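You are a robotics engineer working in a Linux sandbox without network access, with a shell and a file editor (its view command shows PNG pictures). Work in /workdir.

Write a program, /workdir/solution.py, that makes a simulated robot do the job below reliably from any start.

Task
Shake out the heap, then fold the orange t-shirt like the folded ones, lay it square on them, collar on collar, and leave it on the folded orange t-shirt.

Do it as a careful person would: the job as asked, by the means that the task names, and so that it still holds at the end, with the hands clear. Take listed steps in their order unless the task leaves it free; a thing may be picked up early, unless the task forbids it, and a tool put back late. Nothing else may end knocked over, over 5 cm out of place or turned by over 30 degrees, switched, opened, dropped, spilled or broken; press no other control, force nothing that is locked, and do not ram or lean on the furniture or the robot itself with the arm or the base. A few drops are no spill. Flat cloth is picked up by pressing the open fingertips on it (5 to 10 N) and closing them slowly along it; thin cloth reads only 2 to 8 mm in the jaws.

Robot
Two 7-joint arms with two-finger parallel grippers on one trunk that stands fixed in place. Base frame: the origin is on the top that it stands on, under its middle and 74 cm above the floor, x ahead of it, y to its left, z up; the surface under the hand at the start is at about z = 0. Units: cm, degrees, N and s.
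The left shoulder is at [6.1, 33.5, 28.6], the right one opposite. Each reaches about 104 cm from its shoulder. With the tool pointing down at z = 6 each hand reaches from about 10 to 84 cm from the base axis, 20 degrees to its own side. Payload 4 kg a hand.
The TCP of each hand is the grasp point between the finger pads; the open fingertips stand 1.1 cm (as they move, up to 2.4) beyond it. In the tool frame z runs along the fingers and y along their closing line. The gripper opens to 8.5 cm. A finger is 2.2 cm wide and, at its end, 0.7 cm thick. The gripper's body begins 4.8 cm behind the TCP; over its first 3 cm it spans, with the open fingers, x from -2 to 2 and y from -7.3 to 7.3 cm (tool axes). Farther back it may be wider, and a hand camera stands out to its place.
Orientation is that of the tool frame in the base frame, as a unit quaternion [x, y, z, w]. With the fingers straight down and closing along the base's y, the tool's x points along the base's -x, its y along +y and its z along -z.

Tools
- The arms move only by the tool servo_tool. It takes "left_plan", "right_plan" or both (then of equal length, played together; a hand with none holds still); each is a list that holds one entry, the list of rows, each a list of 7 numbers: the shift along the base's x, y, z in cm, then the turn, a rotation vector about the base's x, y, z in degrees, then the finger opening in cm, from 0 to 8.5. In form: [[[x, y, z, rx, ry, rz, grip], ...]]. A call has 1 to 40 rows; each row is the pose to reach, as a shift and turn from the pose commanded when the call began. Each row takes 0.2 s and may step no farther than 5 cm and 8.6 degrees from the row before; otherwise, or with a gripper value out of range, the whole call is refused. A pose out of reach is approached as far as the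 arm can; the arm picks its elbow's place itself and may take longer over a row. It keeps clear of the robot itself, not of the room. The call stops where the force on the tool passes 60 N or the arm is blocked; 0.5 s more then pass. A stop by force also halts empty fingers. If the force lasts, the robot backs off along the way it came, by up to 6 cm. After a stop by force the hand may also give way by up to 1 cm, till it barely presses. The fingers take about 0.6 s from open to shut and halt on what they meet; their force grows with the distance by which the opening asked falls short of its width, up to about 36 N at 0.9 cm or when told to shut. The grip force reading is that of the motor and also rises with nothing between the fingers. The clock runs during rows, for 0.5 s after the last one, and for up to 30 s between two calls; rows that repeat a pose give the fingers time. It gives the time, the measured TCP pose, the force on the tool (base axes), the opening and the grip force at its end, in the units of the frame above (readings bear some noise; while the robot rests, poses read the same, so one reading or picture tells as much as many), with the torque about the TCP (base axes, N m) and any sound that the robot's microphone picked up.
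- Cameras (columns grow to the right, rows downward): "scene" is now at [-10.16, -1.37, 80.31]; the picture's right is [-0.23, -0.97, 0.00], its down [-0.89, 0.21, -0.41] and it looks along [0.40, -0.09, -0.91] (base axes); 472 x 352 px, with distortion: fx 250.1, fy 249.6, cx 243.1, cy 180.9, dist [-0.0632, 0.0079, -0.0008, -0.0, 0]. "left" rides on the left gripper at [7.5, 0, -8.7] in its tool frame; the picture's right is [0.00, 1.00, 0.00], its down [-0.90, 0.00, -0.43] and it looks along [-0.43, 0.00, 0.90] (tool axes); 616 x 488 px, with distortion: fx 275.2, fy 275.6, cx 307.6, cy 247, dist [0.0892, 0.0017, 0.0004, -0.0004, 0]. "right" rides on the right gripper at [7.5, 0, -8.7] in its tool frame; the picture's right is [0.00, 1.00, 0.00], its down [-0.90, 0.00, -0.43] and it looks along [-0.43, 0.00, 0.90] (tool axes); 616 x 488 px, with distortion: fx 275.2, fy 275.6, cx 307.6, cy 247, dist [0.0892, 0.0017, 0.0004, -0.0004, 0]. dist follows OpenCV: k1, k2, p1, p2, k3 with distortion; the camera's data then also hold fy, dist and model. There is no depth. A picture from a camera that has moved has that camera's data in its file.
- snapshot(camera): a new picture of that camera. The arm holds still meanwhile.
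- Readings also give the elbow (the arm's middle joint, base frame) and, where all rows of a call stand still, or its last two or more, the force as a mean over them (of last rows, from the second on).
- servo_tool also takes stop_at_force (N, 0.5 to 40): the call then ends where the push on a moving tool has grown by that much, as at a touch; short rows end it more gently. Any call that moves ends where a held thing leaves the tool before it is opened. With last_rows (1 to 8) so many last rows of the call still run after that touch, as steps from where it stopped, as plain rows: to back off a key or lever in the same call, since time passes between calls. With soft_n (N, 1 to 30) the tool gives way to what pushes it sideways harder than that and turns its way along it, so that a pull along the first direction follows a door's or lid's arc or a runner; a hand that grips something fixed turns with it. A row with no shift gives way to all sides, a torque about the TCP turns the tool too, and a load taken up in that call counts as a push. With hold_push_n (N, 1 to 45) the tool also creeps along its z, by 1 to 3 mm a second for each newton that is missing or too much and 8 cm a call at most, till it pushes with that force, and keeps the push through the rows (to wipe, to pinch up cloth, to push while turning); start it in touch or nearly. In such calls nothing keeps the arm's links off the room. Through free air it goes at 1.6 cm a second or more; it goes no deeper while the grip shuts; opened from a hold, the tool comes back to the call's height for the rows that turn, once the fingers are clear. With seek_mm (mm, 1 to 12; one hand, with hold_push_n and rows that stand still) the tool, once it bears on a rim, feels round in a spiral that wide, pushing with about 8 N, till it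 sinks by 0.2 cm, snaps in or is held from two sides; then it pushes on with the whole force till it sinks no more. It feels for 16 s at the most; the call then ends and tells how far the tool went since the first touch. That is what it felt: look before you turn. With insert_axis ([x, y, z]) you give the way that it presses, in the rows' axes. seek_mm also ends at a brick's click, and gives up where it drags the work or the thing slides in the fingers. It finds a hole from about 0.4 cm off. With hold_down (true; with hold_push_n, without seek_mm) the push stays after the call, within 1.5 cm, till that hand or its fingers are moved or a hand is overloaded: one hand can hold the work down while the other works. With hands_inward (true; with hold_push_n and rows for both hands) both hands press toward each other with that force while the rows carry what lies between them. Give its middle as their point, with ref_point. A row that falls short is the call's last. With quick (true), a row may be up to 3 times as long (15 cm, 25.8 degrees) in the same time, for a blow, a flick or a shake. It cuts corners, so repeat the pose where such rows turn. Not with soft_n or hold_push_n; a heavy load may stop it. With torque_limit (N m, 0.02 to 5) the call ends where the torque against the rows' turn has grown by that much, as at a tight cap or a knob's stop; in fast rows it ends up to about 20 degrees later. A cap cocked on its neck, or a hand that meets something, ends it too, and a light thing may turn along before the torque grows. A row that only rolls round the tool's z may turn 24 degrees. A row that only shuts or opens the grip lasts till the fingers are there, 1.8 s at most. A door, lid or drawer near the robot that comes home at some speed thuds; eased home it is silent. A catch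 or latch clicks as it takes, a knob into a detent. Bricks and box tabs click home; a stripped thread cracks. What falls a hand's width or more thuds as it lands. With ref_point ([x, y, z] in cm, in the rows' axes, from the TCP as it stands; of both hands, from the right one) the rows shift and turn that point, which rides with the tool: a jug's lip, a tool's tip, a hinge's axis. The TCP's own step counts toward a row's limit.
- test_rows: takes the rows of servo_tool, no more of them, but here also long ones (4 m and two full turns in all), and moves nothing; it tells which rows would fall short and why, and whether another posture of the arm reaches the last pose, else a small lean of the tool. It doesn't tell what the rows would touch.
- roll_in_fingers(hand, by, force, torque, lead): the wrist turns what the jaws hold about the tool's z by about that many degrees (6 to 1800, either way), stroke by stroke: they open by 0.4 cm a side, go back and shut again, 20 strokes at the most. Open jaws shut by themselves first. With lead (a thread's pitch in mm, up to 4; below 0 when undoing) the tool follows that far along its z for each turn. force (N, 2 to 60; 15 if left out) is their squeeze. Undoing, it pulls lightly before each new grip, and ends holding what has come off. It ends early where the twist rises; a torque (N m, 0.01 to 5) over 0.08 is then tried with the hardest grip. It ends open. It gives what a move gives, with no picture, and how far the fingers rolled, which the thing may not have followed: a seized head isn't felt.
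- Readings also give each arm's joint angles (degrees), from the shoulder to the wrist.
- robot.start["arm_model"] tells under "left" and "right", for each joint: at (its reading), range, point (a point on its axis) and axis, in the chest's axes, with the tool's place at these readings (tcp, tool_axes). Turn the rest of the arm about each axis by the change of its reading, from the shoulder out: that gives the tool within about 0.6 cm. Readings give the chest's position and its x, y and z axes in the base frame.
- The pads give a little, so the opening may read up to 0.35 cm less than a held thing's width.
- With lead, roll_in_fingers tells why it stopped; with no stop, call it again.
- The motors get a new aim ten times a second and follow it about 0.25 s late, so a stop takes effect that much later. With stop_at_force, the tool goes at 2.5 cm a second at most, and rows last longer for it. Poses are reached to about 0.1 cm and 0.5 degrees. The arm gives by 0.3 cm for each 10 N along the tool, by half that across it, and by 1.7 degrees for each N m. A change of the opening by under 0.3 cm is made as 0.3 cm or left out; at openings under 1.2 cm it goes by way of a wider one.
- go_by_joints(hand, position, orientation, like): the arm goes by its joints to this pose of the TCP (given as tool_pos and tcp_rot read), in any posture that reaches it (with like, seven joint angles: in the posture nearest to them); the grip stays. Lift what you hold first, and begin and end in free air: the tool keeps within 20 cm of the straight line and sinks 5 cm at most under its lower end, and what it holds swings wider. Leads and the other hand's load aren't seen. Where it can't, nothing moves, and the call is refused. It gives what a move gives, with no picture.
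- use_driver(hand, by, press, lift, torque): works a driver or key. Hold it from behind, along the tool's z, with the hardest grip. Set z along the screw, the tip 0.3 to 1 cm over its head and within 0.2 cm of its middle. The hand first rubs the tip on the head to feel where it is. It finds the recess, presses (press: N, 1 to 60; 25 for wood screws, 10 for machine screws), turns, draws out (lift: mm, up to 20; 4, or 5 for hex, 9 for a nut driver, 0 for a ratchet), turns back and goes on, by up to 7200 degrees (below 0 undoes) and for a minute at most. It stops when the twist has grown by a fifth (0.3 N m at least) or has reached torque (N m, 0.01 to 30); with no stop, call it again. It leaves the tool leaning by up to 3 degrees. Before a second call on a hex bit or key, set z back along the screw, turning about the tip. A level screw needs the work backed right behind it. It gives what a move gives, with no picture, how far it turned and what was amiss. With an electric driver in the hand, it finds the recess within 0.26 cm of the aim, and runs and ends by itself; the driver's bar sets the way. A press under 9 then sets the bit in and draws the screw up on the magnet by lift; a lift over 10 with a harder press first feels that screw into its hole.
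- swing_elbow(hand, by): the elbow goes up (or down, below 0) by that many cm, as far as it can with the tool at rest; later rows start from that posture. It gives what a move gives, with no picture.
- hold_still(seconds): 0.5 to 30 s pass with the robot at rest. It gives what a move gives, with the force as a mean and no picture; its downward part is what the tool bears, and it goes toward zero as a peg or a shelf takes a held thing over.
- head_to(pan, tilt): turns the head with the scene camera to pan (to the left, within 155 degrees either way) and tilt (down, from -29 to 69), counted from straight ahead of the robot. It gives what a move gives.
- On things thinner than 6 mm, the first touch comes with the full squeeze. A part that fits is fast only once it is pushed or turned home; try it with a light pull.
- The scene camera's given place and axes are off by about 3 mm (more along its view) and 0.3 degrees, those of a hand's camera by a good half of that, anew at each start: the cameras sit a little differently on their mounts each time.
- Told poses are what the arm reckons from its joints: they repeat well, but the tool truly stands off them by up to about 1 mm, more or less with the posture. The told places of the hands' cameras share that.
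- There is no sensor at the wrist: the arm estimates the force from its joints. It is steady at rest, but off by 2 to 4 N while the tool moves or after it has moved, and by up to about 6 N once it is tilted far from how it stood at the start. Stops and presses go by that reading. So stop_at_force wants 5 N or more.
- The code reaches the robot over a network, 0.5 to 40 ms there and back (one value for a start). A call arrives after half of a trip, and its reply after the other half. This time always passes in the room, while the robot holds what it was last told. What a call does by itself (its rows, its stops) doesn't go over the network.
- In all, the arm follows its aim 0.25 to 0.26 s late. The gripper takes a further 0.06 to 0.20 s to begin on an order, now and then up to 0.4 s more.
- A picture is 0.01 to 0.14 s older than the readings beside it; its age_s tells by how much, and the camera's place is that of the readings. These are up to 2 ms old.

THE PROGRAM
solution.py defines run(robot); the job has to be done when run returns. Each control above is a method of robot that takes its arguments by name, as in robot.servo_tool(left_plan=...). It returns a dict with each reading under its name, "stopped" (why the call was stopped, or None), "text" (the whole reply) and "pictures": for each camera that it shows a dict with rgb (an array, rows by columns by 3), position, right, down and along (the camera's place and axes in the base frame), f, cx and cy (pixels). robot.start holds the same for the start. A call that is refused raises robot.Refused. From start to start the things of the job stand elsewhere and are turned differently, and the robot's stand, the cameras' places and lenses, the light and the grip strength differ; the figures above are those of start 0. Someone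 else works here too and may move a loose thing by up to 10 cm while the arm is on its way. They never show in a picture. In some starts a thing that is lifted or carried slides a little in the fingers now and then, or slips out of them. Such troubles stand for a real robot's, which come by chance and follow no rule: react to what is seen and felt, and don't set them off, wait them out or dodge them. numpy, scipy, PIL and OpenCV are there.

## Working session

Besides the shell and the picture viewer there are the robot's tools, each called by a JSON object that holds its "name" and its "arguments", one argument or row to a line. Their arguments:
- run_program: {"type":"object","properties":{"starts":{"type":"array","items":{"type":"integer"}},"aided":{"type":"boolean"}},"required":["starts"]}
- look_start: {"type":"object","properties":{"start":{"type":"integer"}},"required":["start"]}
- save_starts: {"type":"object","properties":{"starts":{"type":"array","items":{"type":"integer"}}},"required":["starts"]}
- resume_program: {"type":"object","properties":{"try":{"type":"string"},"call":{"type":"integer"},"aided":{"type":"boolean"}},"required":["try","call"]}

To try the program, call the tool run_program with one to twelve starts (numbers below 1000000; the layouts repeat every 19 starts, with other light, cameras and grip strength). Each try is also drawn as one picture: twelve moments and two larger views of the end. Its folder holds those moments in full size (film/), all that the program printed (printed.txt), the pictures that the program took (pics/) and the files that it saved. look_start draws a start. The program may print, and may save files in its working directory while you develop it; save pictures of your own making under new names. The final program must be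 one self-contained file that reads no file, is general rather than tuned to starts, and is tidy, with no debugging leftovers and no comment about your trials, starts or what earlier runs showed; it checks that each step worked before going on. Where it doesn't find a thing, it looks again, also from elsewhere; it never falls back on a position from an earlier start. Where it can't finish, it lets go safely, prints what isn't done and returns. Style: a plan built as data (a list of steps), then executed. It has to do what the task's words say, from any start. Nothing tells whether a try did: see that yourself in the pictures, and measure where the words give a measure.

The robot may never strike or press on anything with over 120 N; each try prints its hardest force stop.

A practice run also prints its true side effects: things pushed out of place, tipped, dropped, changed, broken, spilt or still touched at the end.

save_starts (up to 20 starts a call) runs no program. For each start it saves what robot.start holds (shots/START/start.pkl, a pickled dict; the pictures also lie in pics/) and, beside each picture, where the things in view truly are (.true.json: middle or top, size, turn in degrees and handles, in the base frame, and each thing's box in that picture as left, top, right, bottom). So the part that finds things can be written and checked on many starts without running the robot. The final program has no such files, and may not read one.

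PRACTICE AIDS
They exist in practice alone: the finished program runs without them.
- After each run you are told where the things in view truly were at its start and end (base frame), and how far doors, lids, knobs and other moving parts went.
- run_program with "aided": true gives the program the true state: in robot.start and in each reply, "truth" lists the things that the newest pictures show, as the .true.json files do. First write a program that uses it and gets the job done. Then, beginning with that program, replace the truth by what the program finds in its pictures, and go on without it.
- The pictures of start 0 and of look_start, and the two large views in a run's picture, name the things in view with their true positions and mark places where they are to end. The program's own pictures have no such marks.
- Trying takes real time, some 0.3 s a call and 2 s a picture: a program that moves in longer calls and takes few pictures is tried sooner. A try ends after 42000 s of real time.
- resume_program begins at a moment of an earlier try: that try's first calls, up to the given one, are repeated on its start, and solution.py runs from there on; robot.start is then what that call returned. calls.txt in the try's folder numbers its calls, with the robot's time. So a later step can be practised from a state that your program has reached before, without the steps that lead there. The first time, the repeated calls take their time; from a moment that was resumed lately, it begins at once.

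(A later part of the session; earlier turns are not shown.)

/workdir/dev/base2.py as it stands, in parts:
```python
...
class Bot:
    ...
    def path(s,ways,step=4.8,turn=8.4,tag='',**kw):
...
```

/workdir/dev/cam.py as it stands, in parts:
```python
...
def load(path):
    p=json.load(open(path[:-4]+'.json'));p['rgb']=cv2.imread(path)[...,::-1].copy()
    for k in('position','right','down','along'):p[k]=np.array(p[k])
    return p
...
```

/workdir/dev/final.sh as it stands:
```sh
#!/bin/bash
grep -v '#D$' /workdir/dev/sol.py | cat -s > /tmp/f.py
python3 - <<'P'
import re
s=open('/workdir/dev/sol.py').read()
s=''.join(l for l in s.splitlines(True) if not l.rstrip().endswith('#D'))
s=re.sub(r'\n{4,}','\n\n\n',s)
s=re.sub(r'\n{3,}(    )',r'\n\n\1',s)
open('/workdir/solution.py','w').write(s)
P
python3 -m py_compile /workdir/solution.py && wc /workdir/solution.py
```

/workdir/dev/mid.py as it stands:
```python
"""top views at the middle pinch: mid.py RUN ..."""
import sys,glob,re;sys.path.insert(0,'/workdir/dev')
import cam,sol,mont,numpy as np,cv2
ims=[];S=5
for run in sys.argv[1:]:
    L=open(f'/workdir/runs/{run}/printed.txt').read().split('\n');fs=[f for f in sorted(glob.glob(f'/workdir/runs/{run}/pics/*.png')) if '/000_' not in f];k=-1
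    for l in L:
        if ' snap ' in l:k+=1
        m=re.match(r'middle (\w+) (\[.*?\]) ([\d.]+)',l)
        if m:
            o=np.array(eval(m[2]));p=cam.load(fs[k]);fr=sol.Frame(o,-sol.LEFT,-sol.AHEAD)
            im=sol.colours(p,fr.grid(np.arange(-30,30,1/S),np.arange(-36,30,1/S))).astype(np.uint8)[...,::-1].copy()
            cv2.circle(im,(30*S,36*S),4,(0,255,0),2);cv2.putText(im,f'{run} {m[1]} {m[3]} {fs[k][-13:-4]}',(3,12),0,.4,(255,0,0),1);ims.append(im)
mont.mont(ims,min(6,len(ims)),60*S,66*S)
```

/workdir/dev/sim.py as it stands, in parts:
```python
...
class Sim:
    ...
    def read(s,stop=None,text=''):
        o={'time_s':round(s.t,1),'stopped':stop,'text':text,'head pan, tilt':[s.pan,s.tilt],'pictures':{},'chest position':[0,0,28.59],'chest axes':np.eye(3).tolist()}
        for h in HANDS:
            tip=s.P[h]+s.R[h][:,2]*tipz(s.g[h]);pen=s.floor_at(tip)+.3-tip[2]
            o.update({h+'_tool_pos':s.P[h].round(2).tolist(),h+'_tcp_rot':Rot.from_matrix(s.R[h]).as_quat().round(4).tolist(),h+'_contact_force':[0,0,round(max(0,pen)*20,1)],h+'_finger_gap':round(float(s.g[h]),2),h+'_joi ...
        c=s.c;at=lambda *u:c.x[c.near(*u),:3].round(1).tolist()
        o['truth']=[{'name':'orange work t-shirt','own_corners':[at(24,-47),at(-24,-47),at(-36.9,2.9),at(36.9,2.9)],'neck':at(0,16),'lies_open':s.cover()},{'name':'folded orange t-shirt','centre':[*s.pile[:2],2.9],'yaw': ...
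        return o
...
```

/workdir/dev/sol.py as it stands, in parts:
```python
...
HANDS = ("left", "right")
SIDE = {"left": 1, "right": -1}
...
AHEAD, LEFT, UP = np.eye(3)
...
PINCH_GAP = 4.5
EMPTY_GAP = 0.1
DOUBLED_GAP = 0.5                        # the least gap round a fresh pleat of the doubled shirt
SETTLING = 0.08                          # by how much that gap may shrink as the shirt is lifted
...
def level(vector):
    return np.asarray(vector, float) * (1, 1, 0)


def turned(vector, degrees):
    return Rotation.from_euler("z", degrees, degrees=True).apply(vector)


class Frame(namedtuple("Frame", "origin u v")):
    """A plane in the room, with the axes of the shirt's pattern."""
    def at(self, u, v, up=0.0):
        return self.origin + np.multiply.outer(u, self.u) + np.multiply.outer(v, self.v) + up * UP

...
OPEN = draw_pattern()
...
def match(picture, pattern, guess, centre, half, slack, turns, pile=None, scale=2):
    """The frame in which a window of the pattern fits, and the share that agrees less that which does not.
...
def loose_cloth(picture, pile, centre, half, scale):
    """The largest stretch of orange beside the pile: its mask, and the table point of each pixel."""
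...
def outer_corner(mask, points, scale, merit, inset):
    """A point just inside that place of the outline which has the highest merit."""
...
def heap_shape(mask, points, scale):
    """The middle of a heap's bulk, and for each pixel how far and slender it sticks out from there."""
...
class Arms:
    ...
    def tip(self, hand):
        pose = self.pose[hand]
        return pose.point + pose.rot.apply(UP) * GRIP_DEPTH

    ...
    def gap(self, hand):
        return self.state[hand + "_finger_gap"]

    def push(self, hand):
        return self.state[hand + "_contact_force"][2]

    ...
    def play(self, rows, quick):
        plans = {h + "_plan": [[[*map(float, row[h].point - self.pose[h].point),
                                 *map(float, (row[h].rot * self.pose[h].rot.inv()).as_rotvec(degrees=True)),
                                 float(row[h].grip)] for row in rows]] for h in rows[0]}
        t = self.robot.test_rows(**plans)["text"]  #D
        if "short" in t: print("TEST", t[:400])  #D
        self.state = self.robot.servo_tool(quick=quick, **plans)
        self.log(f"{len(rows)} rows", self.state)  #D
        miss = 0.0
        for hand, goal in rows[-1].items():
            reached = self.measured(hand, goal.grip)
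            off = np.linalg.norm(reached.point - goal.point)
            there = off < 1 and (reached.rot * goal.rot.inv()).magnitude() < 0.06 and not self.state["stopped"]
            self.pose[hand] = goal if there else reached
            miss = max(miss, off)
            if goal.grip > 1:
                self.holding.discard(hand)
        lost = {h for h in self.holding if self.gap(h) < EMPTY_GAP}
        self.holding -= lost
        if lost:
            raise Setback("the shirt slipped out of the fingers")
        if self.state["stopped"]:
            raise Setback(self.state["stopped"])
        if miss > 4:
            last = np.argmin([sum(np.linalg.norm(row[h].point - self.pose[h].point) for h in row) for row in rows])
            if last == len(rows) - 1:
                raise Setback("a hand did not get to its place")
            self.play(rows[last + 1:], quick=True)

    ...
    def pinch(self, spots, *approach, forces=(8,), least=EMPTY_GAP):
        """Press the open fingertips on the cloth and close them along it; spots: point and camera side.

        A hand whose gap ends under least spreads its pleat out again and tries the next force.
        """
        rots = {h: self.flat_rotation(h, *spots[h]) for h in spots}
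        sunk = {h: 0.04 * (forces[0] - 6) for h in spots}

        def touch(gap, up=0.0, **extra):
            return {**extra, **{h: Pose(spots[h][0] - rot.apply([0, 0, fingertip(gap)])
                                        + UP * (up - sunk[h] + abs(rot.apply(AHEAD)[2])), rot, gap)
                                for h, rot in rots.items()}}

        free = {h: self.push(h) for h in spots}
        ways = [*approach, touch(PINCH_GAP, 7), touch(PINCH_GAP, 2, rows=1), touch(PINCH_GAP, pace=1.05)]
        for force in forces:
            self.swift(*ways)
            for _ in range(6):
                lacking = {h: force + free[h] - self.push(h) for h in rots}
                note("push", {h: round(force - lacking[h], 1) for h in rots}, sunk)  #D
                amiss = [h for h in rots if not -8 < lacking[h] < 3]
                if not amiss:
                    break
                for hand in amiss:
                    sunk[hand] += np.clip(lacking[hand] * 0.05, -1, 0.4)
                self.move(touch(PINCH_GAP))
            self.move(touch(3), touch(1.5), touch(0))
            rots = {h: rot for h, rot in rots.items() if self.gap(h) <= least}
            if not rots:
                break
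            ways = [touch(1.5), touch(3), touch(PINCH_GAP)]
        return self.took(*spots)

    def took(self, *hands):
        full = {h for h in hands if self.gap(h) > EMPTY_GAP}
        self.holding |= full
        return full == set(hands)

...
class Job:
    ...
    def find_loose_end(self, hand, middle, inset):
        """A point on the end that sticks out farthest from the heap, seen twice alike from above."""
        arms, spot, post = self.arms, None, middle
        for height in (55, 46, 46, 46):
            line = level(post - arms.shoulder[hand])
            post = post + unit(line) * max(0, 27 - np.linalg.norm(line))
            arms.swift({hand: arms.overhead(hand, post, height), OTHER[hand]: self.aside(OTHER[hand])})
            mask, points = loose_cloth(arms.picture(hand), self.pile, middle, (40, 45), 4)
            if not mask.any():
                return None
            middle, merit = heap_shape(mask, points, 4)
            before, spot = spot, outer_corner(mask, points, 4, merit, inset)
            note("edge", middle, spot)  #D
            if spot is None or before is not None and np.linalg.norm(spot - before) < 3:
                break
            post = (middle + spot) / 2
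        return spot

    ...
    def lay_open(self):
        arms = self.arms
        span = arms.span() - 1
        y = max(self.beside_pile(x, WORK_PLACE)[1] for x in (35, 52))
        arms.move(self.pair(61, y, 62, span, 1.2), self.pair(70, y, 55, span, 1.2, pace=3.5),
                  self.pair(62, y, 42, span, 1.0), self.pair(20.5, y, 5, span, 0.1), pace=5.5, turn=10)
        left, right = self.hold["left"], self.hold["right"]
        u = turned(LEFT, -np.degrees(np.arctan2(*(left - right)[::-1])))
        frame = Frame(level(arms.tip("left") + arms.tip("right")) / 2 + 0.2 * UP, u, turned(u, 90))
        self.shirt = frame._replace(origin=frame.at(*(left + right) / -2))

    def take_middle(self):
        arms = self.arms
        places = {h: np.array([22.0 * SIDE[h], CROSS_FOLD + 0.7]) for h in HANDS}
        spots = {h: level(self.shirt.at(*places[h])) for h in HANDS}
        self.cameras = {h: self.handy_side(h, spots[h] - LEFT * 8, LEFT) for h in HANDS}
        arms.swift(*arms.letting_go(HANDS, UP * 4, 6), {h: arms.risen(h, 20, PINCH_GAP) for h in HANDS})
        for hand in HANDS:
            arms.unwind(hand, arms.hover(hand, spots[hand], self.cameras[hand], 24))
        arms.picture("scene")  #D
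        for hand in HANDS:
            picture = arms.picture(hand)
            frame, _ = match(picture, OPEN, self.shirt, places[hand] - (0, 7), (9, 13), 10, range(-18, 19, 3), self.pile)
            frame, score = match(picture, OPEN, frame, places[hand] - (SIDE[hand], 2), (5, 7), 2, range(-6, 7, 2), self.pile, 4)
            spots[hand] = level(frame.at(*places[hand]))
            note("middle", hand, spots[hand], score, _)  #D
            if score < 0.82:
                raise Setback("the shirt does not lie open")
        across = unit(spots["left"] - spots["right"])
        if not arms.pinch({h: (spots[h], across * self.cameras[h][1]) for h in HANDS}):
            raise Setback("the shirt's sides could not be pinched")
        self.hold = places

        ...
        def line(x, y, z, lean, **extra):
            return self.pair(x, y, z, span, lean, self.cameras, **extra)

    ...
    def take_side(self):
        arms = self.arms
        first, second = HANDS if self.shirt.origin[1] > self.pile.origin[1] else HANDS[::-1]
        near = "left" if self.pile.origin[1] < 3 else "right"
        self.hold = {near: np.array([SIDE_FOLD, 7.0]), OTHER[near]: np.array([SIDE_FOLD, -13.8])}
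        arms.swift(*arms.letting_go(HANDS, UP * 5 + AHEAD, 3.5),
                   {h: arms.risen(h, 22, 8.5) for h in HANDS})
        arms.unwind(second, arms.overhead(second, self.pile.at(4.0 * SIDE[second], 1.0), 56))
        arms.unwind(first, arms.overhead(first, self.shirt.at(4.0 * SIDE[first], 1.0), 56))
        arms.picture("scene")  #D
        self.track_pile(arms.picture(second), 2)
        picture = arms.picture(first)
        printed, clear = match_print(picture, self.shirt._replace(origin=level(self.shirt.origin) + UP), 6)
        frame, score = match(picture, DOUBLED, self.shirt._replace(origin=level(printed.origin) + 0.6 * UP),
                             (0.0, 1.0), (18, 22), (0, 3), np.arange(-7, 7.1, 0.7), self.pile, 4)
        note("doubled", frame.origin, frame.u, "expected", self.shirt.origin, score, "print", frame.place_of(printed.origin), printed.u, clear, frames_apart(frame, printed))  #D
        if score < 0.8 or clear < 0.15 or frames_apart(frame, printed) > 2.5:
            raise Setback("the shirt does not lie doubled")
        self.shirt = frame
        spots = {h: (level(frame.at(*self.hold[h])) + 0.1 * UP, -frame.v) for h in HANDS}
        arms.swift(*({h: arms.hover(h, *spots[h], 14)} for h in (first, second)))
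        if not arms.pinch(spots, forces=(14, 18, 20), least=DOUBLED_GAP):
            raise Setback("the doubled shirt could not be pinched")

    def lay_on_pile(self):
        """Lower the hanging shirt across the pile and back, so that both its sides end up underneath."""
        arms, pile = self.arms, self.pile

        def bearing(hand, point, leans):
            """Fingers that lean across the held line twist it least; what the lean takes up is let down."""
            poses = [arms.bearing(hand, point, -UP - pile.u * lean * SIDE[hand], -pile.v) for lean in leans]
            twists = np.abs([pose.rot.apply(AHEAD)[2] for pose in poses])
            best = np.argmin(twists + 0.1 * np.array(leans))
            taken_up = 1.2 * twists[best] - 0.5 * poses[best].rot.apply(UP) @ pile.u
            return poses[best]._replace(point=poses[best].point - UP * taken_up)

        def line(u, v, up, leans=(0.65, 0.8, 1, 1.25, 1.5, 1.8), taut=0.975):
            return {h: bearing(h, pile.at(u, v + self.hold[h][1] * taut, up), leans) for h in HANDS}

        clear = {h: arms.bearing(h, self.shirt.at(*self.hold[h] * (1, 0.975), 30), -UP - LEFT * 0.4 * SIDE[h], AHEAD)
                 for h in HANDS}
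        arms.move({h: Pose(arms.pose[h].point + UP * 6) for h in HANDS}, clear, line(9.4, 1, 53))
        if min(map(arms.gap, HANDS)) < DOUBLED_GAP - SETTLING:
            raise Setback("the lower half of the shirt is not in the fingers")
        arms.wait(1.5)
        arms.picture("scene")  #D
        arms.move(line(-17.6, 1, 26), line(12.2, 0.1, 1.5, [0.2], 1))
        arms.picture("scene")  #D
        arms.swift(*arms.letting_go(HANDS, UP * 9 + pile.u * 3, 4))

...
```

View /workdir/pics/a.png

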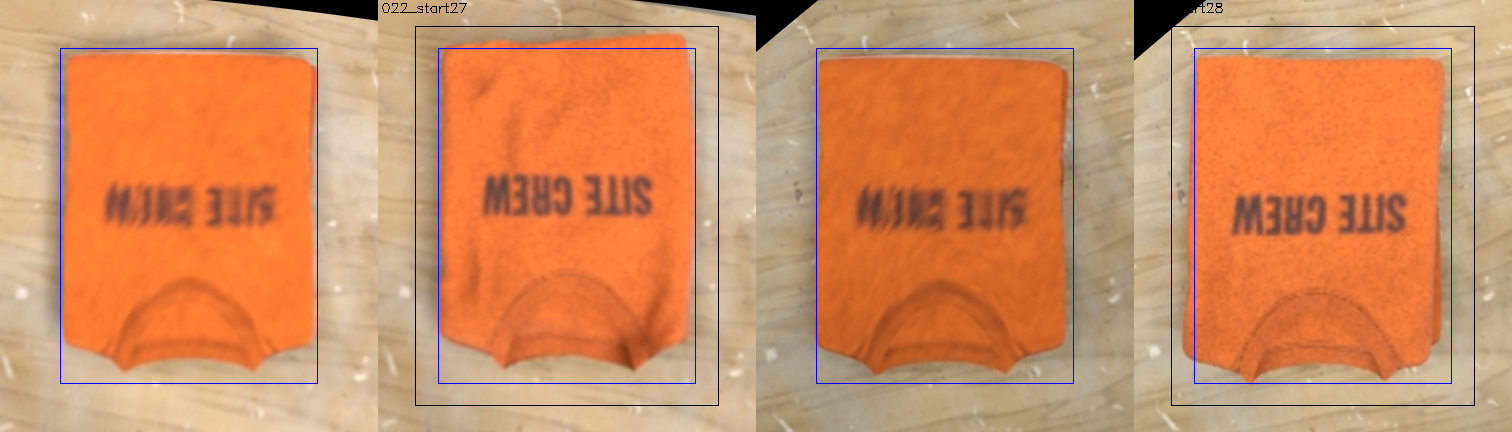

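```bash
cd /workdir; python3 dev/opn.py 022_start27 022_start28 021_start26; cp pics/a.png pics/b.png; python3 dev/mid.py 022_start27; for r in 022_start27 022_start28; do awk '/^\[[0-9]+s sim [0-9]/{t=$1" "$3} /^==/{print t, $0}' runs/$r/printed.txt | tr '\n' ';' | sed -e 's/== //g'; echo; done
```

```text
 free the hands;[36s 13.8] find the pile;[43s 16.4] take the shirt by its edge;[204s 27.3] take it by both sleeves;[1139s 63.2] shake it out;[1233s 67.2] lay it open;[1348s 72.0] take it by its middle;[1606s 94.4] lay it down doubled;[1797s 101.6] take it along one side;[2800s 140.8] fold it onto the pile;[2860s 142.2] free the hands;[3146s 152.6] find the pile;[3146s 152.6] take the shirt by its edge;[3146s 152.6] take it by both sleeves;[4448s 209.0] shake it out;[4525s 212.9] lay it open;[4652s 218.4] take it by its middle;[4997s 237.8] lay it down doubled;[5248s 245.9] take it along one side;[5332s 263.0] free the hands;[5348s 268.8] find the pile;[5348s 268.8] take the shirt by its edge;[5471s 276.9] take it by both sleeves;[10050s 406.5] shake it out;[10163s 410.4] lay it open;[10326s 415.4] take it by its middle;[10648s 434.4] lay it down doubled;[10905s 442.5] take it along one side;[11112s 467.8] fold it onto the pile;[11709s 482.5] check it;
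 free the hands;[42s 15.4] find the pile;[54s 18.9] take the shirt by its edge;[292s 33.4] take it by both sleeves;[1293s 70.9] shake it out;[1390s 75.0] lay it open;[1552s 81.2] take it by its middle;[1853s 101.6] lay it down doubled;[2113s 110.9] take it along one side;[2483s 137.0] fold it onto the pile;[3037s 151.4] check it;
```

View /workdir/pics/b.png

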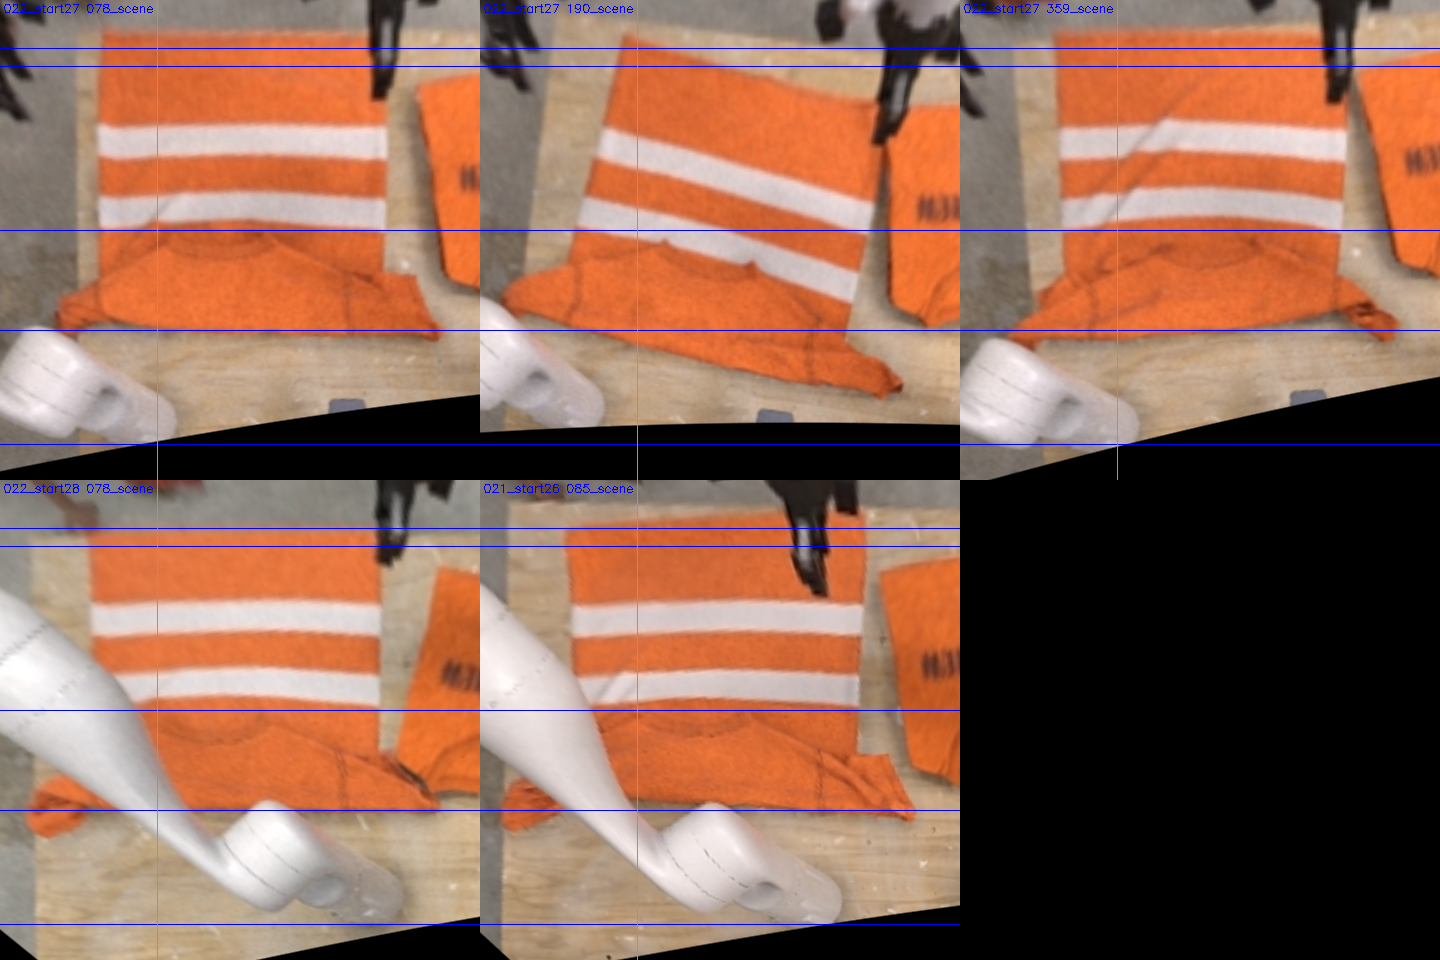

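View /workdir/pics/a.png

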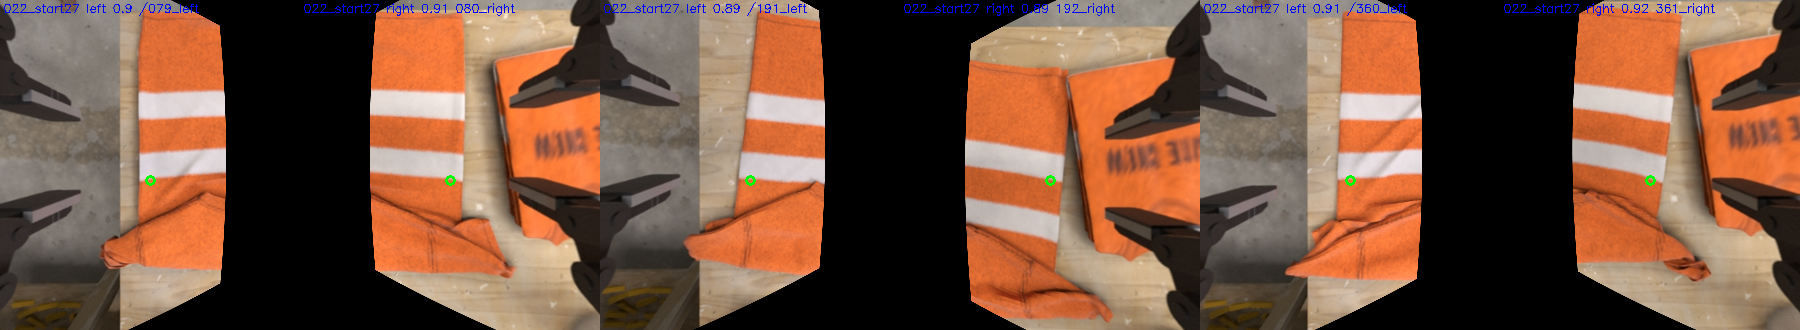

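```bash
cd /workdir; awk '/== take it along/{n++} n==1{print} /== free the hands/{if(n==1)exit}' runs/022_start27/printed.txt | sed -e 's/ q\[.*//' | cut -c1-150 | tail -75
```

```text
== take it along one side
[1844s sim 104.3] 8 rows  
   l [55.6, 20.0, 22.1] F[0.6, 0.5, -1.7] gap 8.53
   r [55.6, -24.2, 22.0] F[2.4, 1.0, -2.3] gap 8.53
[1854s sim 109.0] joints  
   l [55.7, 19.9, 22.1] F[0.5, 0.9, -0.7] gap 8.53
   r [39.3, -31.9, 46.1] F[2.9, -0.4, -2.5] gap 8.53
[1873s sim 117.5] joints  
   l [31.3, 4.1, 46.1] F[1.0, 1.0, -1.8] gap 8.53
   r [39.3, -31.9, 46.1] F[3.1, -0.8, -2.3] gap 8.53
[1874s sim ] snap scene 
[1875s sim ] snap right 
pile [45.36, -27.66, 3.7] 10.0 0.77 0.75
[1876s sim ] snap left 
doubled [39.2, -1.61, 0.6] [-0.0, 1.0, 0.0] expected [37.7, -2.11, 0.3] 0.97 print [0.0, 0.0] [0.0, 1.0, 0.0] 0.32 0.0
[1885s sim 121.0] 11 rows  
   l [32.2, 12.1, 14.2] F[-0.2, 0.2, -0.6] gap 4.52
   r [53.1, 12.2, 14.1] F[1.4, -0.8, 0.3] gap 4.52
[1927s sim 122.9] 4 rows  
   l [32.3, 12.2, 2.8] F[-1.2, 0.4, 18.0] gap 3.89
   r [53.2, 12.3, 2.7] F[-0.3, -0.5, 12.3] gap 4.61
push {'left': 18.6, 'right': 12.0} {'left': 0.32, 'right': 0.32}
[2202s sim 128.8] 3 rows  
   l [32.4, 12.1, 2.9] F[0.3, 2.0, 17.8] gap 0.72
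   r [53.2, 12.4, 3.0] F[0.4, 0.0, 10.6] gap 0.43
[2314s sim 131.2] 3 rows  
   l [32.4, 12.1, 2.9] F[0.4, 2.0, 17.7] gap 0.72
   r [53.2, 12.4, 2.6] F[0.4, 0.8, 10.2] gap 4.55
push {'right': 9.9} {'left': 0.32, 'right': 0.32}
[2353s sim 132.0] 1 rows  
   l [32.4, 12.1, 2.9] F[0.4, 2.1, 17.4] gap 0.72
   r [53.2, 12.4, 2.6] F[-1.4, -0.2, 15.3] gap 4.64
push {'right': 15.0} {'left': 0.32, 'right': np.float64(0.72)}
[2423s sim 133.2] 1 rows  
   l [32.4, 12.1, 2.9] F[0.3, 2.1, 17.4] gap 0.72
   r [53.3, 12.6, 2.4] F[0.4, -0.5, 28.2] gap 4.93
push {'right': 27.9} {'left': 0.32, 'right': np.float64(0.87)}
[2514s sim 134.8] 1 rows  
   l [32.4, 12.1, 2.9] F[0.4, 2.0, 17.4] gap 0.72
   r [53.2, 12.1, 1.5] F[3.7, 2.6, 23.5] gap 5.37
push {'right': 23.2} {'left': 0.32, 'right': np.float64(0.37500000000000006)}
[2800s sim 140.8] 3 rows  
   l [32.4, 12.1, 2.9] F[0.4, 2.2, 17.5] gap 0.72
   r [53.2, 12.0, 1.6] F[4.2, 3.2, 19.7] gap 5.16
== fold it onto the pile
[2860s sim 142.2] 17 rows stopped in row 4 (right hand): the held thing left the tool; the commanded pose is now the measured  
   l [32.2, 12.4, 14.3] F[-0.4, -0.4, -0.7] gap 0.67
   r [52.4, 11.3, 11.8] F[0.2, 0.0, 1.6] gap 0.0
could not fold it onto the pile: the shirt slipped out of the fingers
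== free the hands
```

```bash
cd /workdir
python3 - <<'E'
s=open('/workdir/dev/sol.py').read()
def rep(a,b):
    global s
    assert s.count(a)==1,a
    s=s.replace(a,b)
rep('''EMPTY_GAP = 0.1
''','''ARM_GIVE = 0.05                          # how far a pushed hand stays off its aim, for each newton
EMPTY_GAP = 0.1
JAMMED_GAP = 3.0
''')
rep('''            there = off < 1 and (reached.rot * goal.rot.inv()).magnitude() < 0.06 and not self.state["stopped"]
            self.pose[hand] = goal if there else reached
''','''            leeway = 1 + ARM_GIVE * max(0, self.push(hand))
            there = off < leeway and (reached.rot * goal.rot.inv()).magnitude() < 0.06 * leeway
            self.pose[hand] = goal if there and not self.state["stopped"] else reached
''')
rep('''        A hand whose gap ends under least spreads its pleat out again and tries the next force.
''','''        A hand that got too little, or did not close, spreads its pleat out again and tries the next force.
''')
rep('''sunk = {h: 0.04 * (forces[0] - 6) for h in spots}''','''sunk = {h: 0.03 * (forces[0] - 6) for h in spots}''')
rep('''if not -8 < lacking[h] < 3]''','''if not -6 < lacking[h] < 3]''')
rep('''np.clip(lacking[hand] * 0.05, -1, 0.4)''','''np.clip(lacking[hand] * 0.04, -1, 0.3)''')
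rep('''if self.gap(h) <= least}''','''if not least < self.gap(h) < JAMMED_GAP}''')
rep('''        full = {h for h in hands if self.gap(h) > EMPTY_GAP}''','''        full = {h for h in hands if EMPTY_GAP < self.gap(h) < JAMMED_GAP}''')
rep('''forces=(14, 18, 20)''','''forces=(14, 15, 15)''')
rep('''        left, right = self.hold["left"], self.hold["right"]
        u = turned(LEFT, -np.degrees(np.arctan2(*(left - right)[::-1])))
        frame = Frame(level(arms.tip("left") + arms.tip("right")) / 2 + 0.2 * UP, u, turned(u, 90))
        self.shirt = frame._replace(origin=frame.at(*(left + right) / -2))
''','''        self.shirt = Frame(level(arms.tip("left") + arms.tip("right")) / 2 + 0.2 * UP, LEFT, -AHEAD)
''')
rep('''            frame, _ = match(picture, OPEN, self.shirt, places[hand] - (0, 7), (9, 13), 10, range(-18, 19, 3), self.pile)
''','''            frame, rough = match(picture, OPEN, self.shirt, places[hand] - (0, 7), (9, 13), 12, range(-18, 19, 3), self.pile)
''')
rep('''spots[hand], score, _)  #D
            if score < 0.82:''','''spots[hand], score, rough)  #D
            if rough < 0.72 or score < 0.82:''')
rep('''            before, spot = spot, outer_corner(mask, points, 4, merit, inset)
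''','''            before, spot = spot, outer_corner(mask, points, 4, merit + 0.1 * SIDE[hand] * points[..., 1], inset)
''')
rep('''clear, line(9.4, 1, 53))
        if min(map(arms.gap, HANDS)) < DOUBLED_GAP - SETTLING:''','''clear, line(9.4, 1.25, 53))
        if arms.gap(max(HANDS, key=lambda h: self.hold[h][1])) < DOUBLED_GAP - SETTLING:''')
rep('''line(-17.6, 1, 26), line(12.2, 0.1, 1.5, [0.2], 1))''','''line(-17.6, 1.25, 26), line(12.2, 0.35, 1.5, [0.2], 1))''')
open('/workdir/dev/sol.py','w').write(s)
E
cat > dev/t_mid.py <<'E'
import sys,glob,re;sys.path.insert(0,'/workdir/dev')
import cam,sol,numpy as np
from sol import *
for run in '012_start23 012_start32 013_start20 013_start35 016_start19 016_start30 017_start25 017_start49 021_start26 022_start27 022_start28'.split():
    L=open(f'/workdir/runs/{run}/printed.txt').read().split('\n');fs=[f for f in sorted(glob.glob(f'/workdir/runs/{run}/pics/*.png')) if '/000_' not in f];k=-1;n=0;pos={}
    for l in L:
        if ' snap ' in l:k+=1
        m=re.match(r'pile (\[.*?\]) (\S+)',l)
        if m and n<2:n+=1;u=turned(LEFT,float(m[2]));pile=Frame(np.array(eval(m[1])),u,turned(u,90))
        m=re.match(r'   ([lr]) (\[.*?\])',l)
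        if m:pos[m[1]]=np.array(eval(m[2]))
        if l.startswith('== take it by its middle'):g=Frame(np.array([20.5,(pos['l'][1]+pos['r'][1])/2,.2]),LEFT,-AHEAD)
        m=re.match(r'middle (\w+) (\[.*?\]) ([\d.]+)',l)
        if m:
            h=m[1];pl=np.array([22.*SIDE[h],-16.6]);p=cam.load(fs[k])
            f,r=match(p,OPEN,g,pl-(0,7),(9,13),12,range(-18,19,3),pile);f,s=match(p,OPEN,f,pl-(SIDE[h],2),(5,7),2,range(-6,7,2),pile,4)
            print(run,h,'was',m[2],'now',f.at(*pl).round(1)[:2],'off guess',(f.at(*pl)-g.at(*pl)).round(1)[:2],round(r,2),round(s,2),'turn',round(np.degrees(np.arctan2(-f.u[0],f.u[1]))))
E
python3 dev/t_mid.py
python3 - <<'E'
import sys,glob,re;sys.path.insert(0,'/workdir/dev')
import cam,sol,numpy as np
from sol import *
print('edge choice: without / with bias')
for run in sorted(glob.glob('/workdir/runs/0[12]*')):
    L=open(f'{run}/printed.txt').read().split('\n');fs=[f for f in sorted(glob.glob(f'{run}/pics/*.png')) if '/000_' not in f];k=-1;n=0
    for l in L:
        if ' snap ' in l:k+=1
        m=re.match(r'pile (\[.*?\]) (\S+) ',l)
        if m and n<2:n+=1;u=turned(LEFT,float(m[2]));pile=Frame(np.array(eval(m[1])),u,turned(u,90))
        m=re.match(r'edge (\[.*?\]) (\[.*?\])',l)
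        if m and n and k<len(fs):
            mask,pts=loose_cloth(cam.load(fs[k]),pile,np.array(eval(m[1])),(40,45),4);mid,mer=heap_shape(mask,pts,4)
            print(run[-11:],fs[k][-12:],m[2],*[outer_corner(mask,pts,4,mer+b*pts[...,1],2).round(1)[:2] for b in(0,.1,.2)])
E
```

```text
012_start23 left was [36.06, 73.08, 0.0] now [35.7 73.2] off guess [-1.4 -1.2] 0.89 0.9 turn 3
012_start23 right was [37.17, 30.56, 0.0] now [37. 30.] off guess [-0.1 -0.3] 0.88 0.92 turn -5
012_start32 left was [35.15, 60.77, 0.0] now [34.6 61.1] off guess [-2.5 -1.8] 0.88 0.9 turn 5
012_start32 right was [36.1, 18.4, 0.0] now [35.8 17.8] off guess [-1.3 -1.1] 0.88 0.89 turn -3
012_start32 left was [36.97, 62.44, 0.0] now [36.6 62.5] off guess [-0.5 -0.4] 0.89 0.89 turn 3
012_start32 right was [37.49, 19.65, 0.0] now [37.1 19.2] off guess [0.  0.2] 0.89 0.91 turn 0
012_start32 left was [35.19, 60.27, 0.0] now [34.7 60.3] off guess [-2.4 -2.6] 0.88 0.89 turn -1
012_start32 right was [32.6, 19.11, 0.0] now [30.9 17.8] off guess [-6.2 -1.1] 0.87 0.9 turn -6
012_start32 left was [35.17, 61.77, 0.0] now [34.6 61.5] off guess [-2.5 -1.3] 0.89 0.89 turn 2
012_start32 right was [32.68, 18.9, 0.0] now [32.3 18.5] off guess [-4.8 -0.3] 0.88 0.9 turn -5
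012_start32 left was [36.74, 60.69, 0.0] now [35.9 61. ] off guess [-1.2 -1.9] 0.89 0.89 turn -1
012_start32 right was [32.82, 18.4, 0.0] now [32.1 17.7] off guess [-5.  -1.2] 0.88 0.91 turn -8
012_start32 left was [36.43, 61.74, 0.0] now [36.2 61.8] off guess [-0.9 -1.1] 0.88 0.88 turn 1
012_start32 right was [36.1, 19.64, 0.0] now [35.5 18.5] off guess [-1.6 -0.4] 0.88 0.91 turn -2
013_start20 left was [36.7, 79.86, 0.0] now [36.4 80.2] off guess [-0.7 -0.9] 0.89 0.91 turn 3
013_start20 right was [36.56, 37.39, 0.0] now [36.3 36.8] off guess [-0.8 -0.3] 0.88 0.9 turn -5
013_start35 left was [37.67, 69.01, 0.0] now [37.4 68.9] off guess [ 0.3 -0.9] 0.85 0.91 turn 5
013_start35 right was [38.57, 26.48, 0.0] now [38.4 26.2] off guess [1.3 0.3] 0.8 0.91 turn -3
016_start19 left was [40.34, 28.13, 0.0] now [39.8 28.3] off guess [ 2.8 -0.5] 0.9 0.91 turn 0
016_start19 right was [37.75, -15.59, 0.0] now [ 37.5 -15.8] off guess [ 0.4 -0.6] 0.9 0.91 turn -6
016_start30 left was [35.47, 34.02, 0.0] now [35.4 34. ] off guess [-1.7 -5.9] 0.88 0.92 turn -4
016_start30 right was [30.43, -8.19, 0.0] now [ 28.6 -12. ] off guess [-8.5 -7.9] 0.78 0.77 turn -18
016_start30 left was [38.56, 36.02, 0.0] now [38.1 36.2] off guess [ 1.  -3.9] 0.91 0.92 turn -3
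016_start30 right was [32.2, -4.15, 0.0] now [31.2 -4.8] off guess [-5.9 -0.9] 0.88 0.92 turn -15
017_start25 left was [37.19, 41.8, 0.0] now [37.1 41.8] off guess [-0.  -0.1] 0.9 0.91 turn 2
017_start25 right was [36.68, -1.58, 0.0] now [36.8 -1.5] off guess [-0.3  0.7] 0.88 0.91 turn -4
017_start49 left was [36.86, 38.31, 0.0] now [37.  38.4] off guess [-0.1 -1.8] 0.9 0.92 turn 1
017_start49 right was [36.21, -4.87, 0.0] now [36.3 -4.9] off guess [-0.8 -1. ] 0.9 0.92 turn -5
021_start26 left was [36.75, 70.96, 0.0] now [36.6 71.1] off guess [-0.5 -1.2] 0.9 0.92 turn 5
021_start26 right was [37.53, 28.53, 0.0] now [37.6 28.5] off guess [0.5 0.2] 0.88 0.91 turn -5
022_start27 left was [37.47, 39.01, 0.0] now [37.6 39. ] off guess [0.5 0.4] 0.89 0.91 turn 3
022_start27 right was [37.33, -4.26, 0.0] now [37.4 -4.3] off guess [0.3 1.1] 0.9 0.91 turn -3
022_start27 left was [34.93, 34.89, 0.0] now [34.9 34.9] off guess [-2.2 -3.6] 0.89 0.89 turn -4
022_start27 right was [40.71, -9.28, 0.0] now [29.  -8.1] off guess [-8.1 -2.7] 0.87 0.9 turn -9
022_start27 left was [38.62, 36.5, 0.0] now [38.6 36.7] off guess [ 1.5 -1.8] 0.9 0.91 turn 2
022_start27 right was [35.63, -5.29, 0.0] now [35.7 -5.3] off guess [-1.4  0.1] 0.9 0.92 turn -11
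022_start28 left was [37.63, 77.03, 0.0] now [37.6 77. ] off guess [ 0.5 -1.1] 0.91 0.92 turn 3
022_start28 right was [37.05, 34.46, 0.0] now [37.1 34.3] off guess [-0.   0.2] 0.9 0.92 turn -5
edge choice: without / with bias
/010_start4 016_left.png [18.93, 61.02, 0.0] [18.2 75.5] [18.2 75.5] [18.2 75.5]
/010_start4 019_left.png [18.93, 61.27, 0.0] [18.2 75.5] [18.7 75.8] [18.7 75.8]
/010_start8 016_left.png [31.24, 20.61, 0.0] [24.2 31.9] [24.2 31.9] [24.2 31.9]
/010_start8 019_left.png [31.49, 20.86, 0.0] [46.  36.6] [46.  36.6] [46.  36.6]
011_start14 016_left.png [15.64, 35.62, 0.0] [15.6 35.4] [15.6 35.4] [15.6 35.4]
011_start14 019_left.png [15.3, 35.1, 0.0] [15.4 35.3] [15.4 35.3] [15.4 35.3]
/011_start4 016_left.png [18.3, 75.6, 0.0] [18.1 75.5] [18.1 75.5] [18.1 75.5]
/011_start4 019_left.png [18.35, 75.52, 0.0] [18.2 75.3] [18.4 75.6] [18.4 75.6]
012_start23 016_left.png [18.49, 75.72, 0.0] [18.3 75.6] [18.3 75.6] [18.3 75.6]
012_start23 019_left.png [18.3, 75.59, 0.0] [18.4 75.6] [18.6 75.8] [18.6 75.8]
012_start32 016_left.png [17.2, 71.3, 0.0] [17.3 71.2] [17.5 71.4] [17.5 71.4]
012_start32 019_left.png [17.26, 71.2, 0.0] [17.2 71.1] [17.4 71.4] [17.4 71.4]
013_start20 016_left.png [25.18, 90.46, 0.0] [25.  90.2] [25.  90.2] [25.  90.2]
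013_start20 019_left.png [25.01, 90.21, 0.0] [25.1 90.2] [25.1 90.2] [25.1 90.2]
013_start35 016_left.png [4.11, 71.13, 0.0] [ 4.3 71.2] [ 4.3 71.2] [ 4.3 71.2]
013_start35 019_left.png [4.02, 70.97, 0.0] [ 4.2 71.1] [ 4.2 71.1] [ 4.2 71.1]
016_start19 016_left.png [19.39, 27.63, 0.0] [19.5 27.8] [19.5 27.8] [19.5 27.8]
016_start19 019_left.png [19.46, 28.03, 0.0] [19.3 27.7] [19.3 27.7] [19.6 28.2]
016_start30 016_left.png [26.94, 37.67, 0.0] [27.  37.7] [27.  37.7] [27.  37.7]
016_start30 019_left.png [27.01, 37.74, 0.0] [26.9 37.7] [26.9 37.7] [26.9 37.7]
016_start30 090_left.png [19.3, -12.75, 0.0] [ 19.4 -12.9] [27.1 38.6] [27.1 38.6]
016_start30 093_left.png [22.35, 45.09, 0.0] [22.3 44.9] [22.3 44.9] [22.3 44.9]
016_start30 096_left.png [22.26, 45.18, 0.0] [22.4 45.5] [22.4 45.5] [22.4 45.5]
017_start25 016_left.png [17.18, 35.6, 0.0] [17.1 35.6] [17.1 35.6] [17.1 35.6]
017_start25 019_left.png [17.09, 35.6, 0.0] [17.1 35.7] [17.1 35.7] [17.1 35.7]
017_start49 016_left.png [27.13, 37.87, 0.0] [27.1 37.7] [27.1 37.7] [27.1 37.7]
017_start49 019_left.png [27.11, 37.73, 0.0] [26.9 37.6] [26.9 37.6] [26.9 37.6]
021_start26 016_left.png [14.47, 73.91, 0.0] [14.5 73.9] [14.5 73.9] [14.5 73.9]
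021_start26 019_left.png [14.71, 74.13, 0.0] [14.6 73.8] [14.6 73.8] [14.6 73.8]
021_start27 016_left.png [23.69, 31.97, 0.0] [23.6 31.9] [23.6 31.9] [23.6 31.9]
021_start27 019_left.png [23.64, 31.89, 0.0] [23.7 31.8] [23.7 31.8] [23.7 31.8]
022_start27 016_left.png [23.78, 31.69, 0.0] [23.7 31.6] [23.7 31.6] [23.7 31.6]
022_start27 019_left.png [23.73, 31.87, 0.0] [23.7 31.8] [23.7 31.8] [23.7 31.8]
022_start27 215_left.png [23.55, -12.09, 0.0] [ 23.5 -12. ] [ 23.5 -12. ] [54.7 20.7]
022_start27 218_left.png [23.74, -12.01, 0.0] [ 23.7 -12.2] [ 23.7 -12.2] [55.4 21. ]
022_start28 016_left.png [24.62, 85.5, 0.0] [24.2 85.4] [24.2 85.4] [24.2 85.4]
022_start28 019_left.png [24.45, 85.35, 0.0] [24.5 85.4] [24.5 85.4] [24.5 85.4]
```

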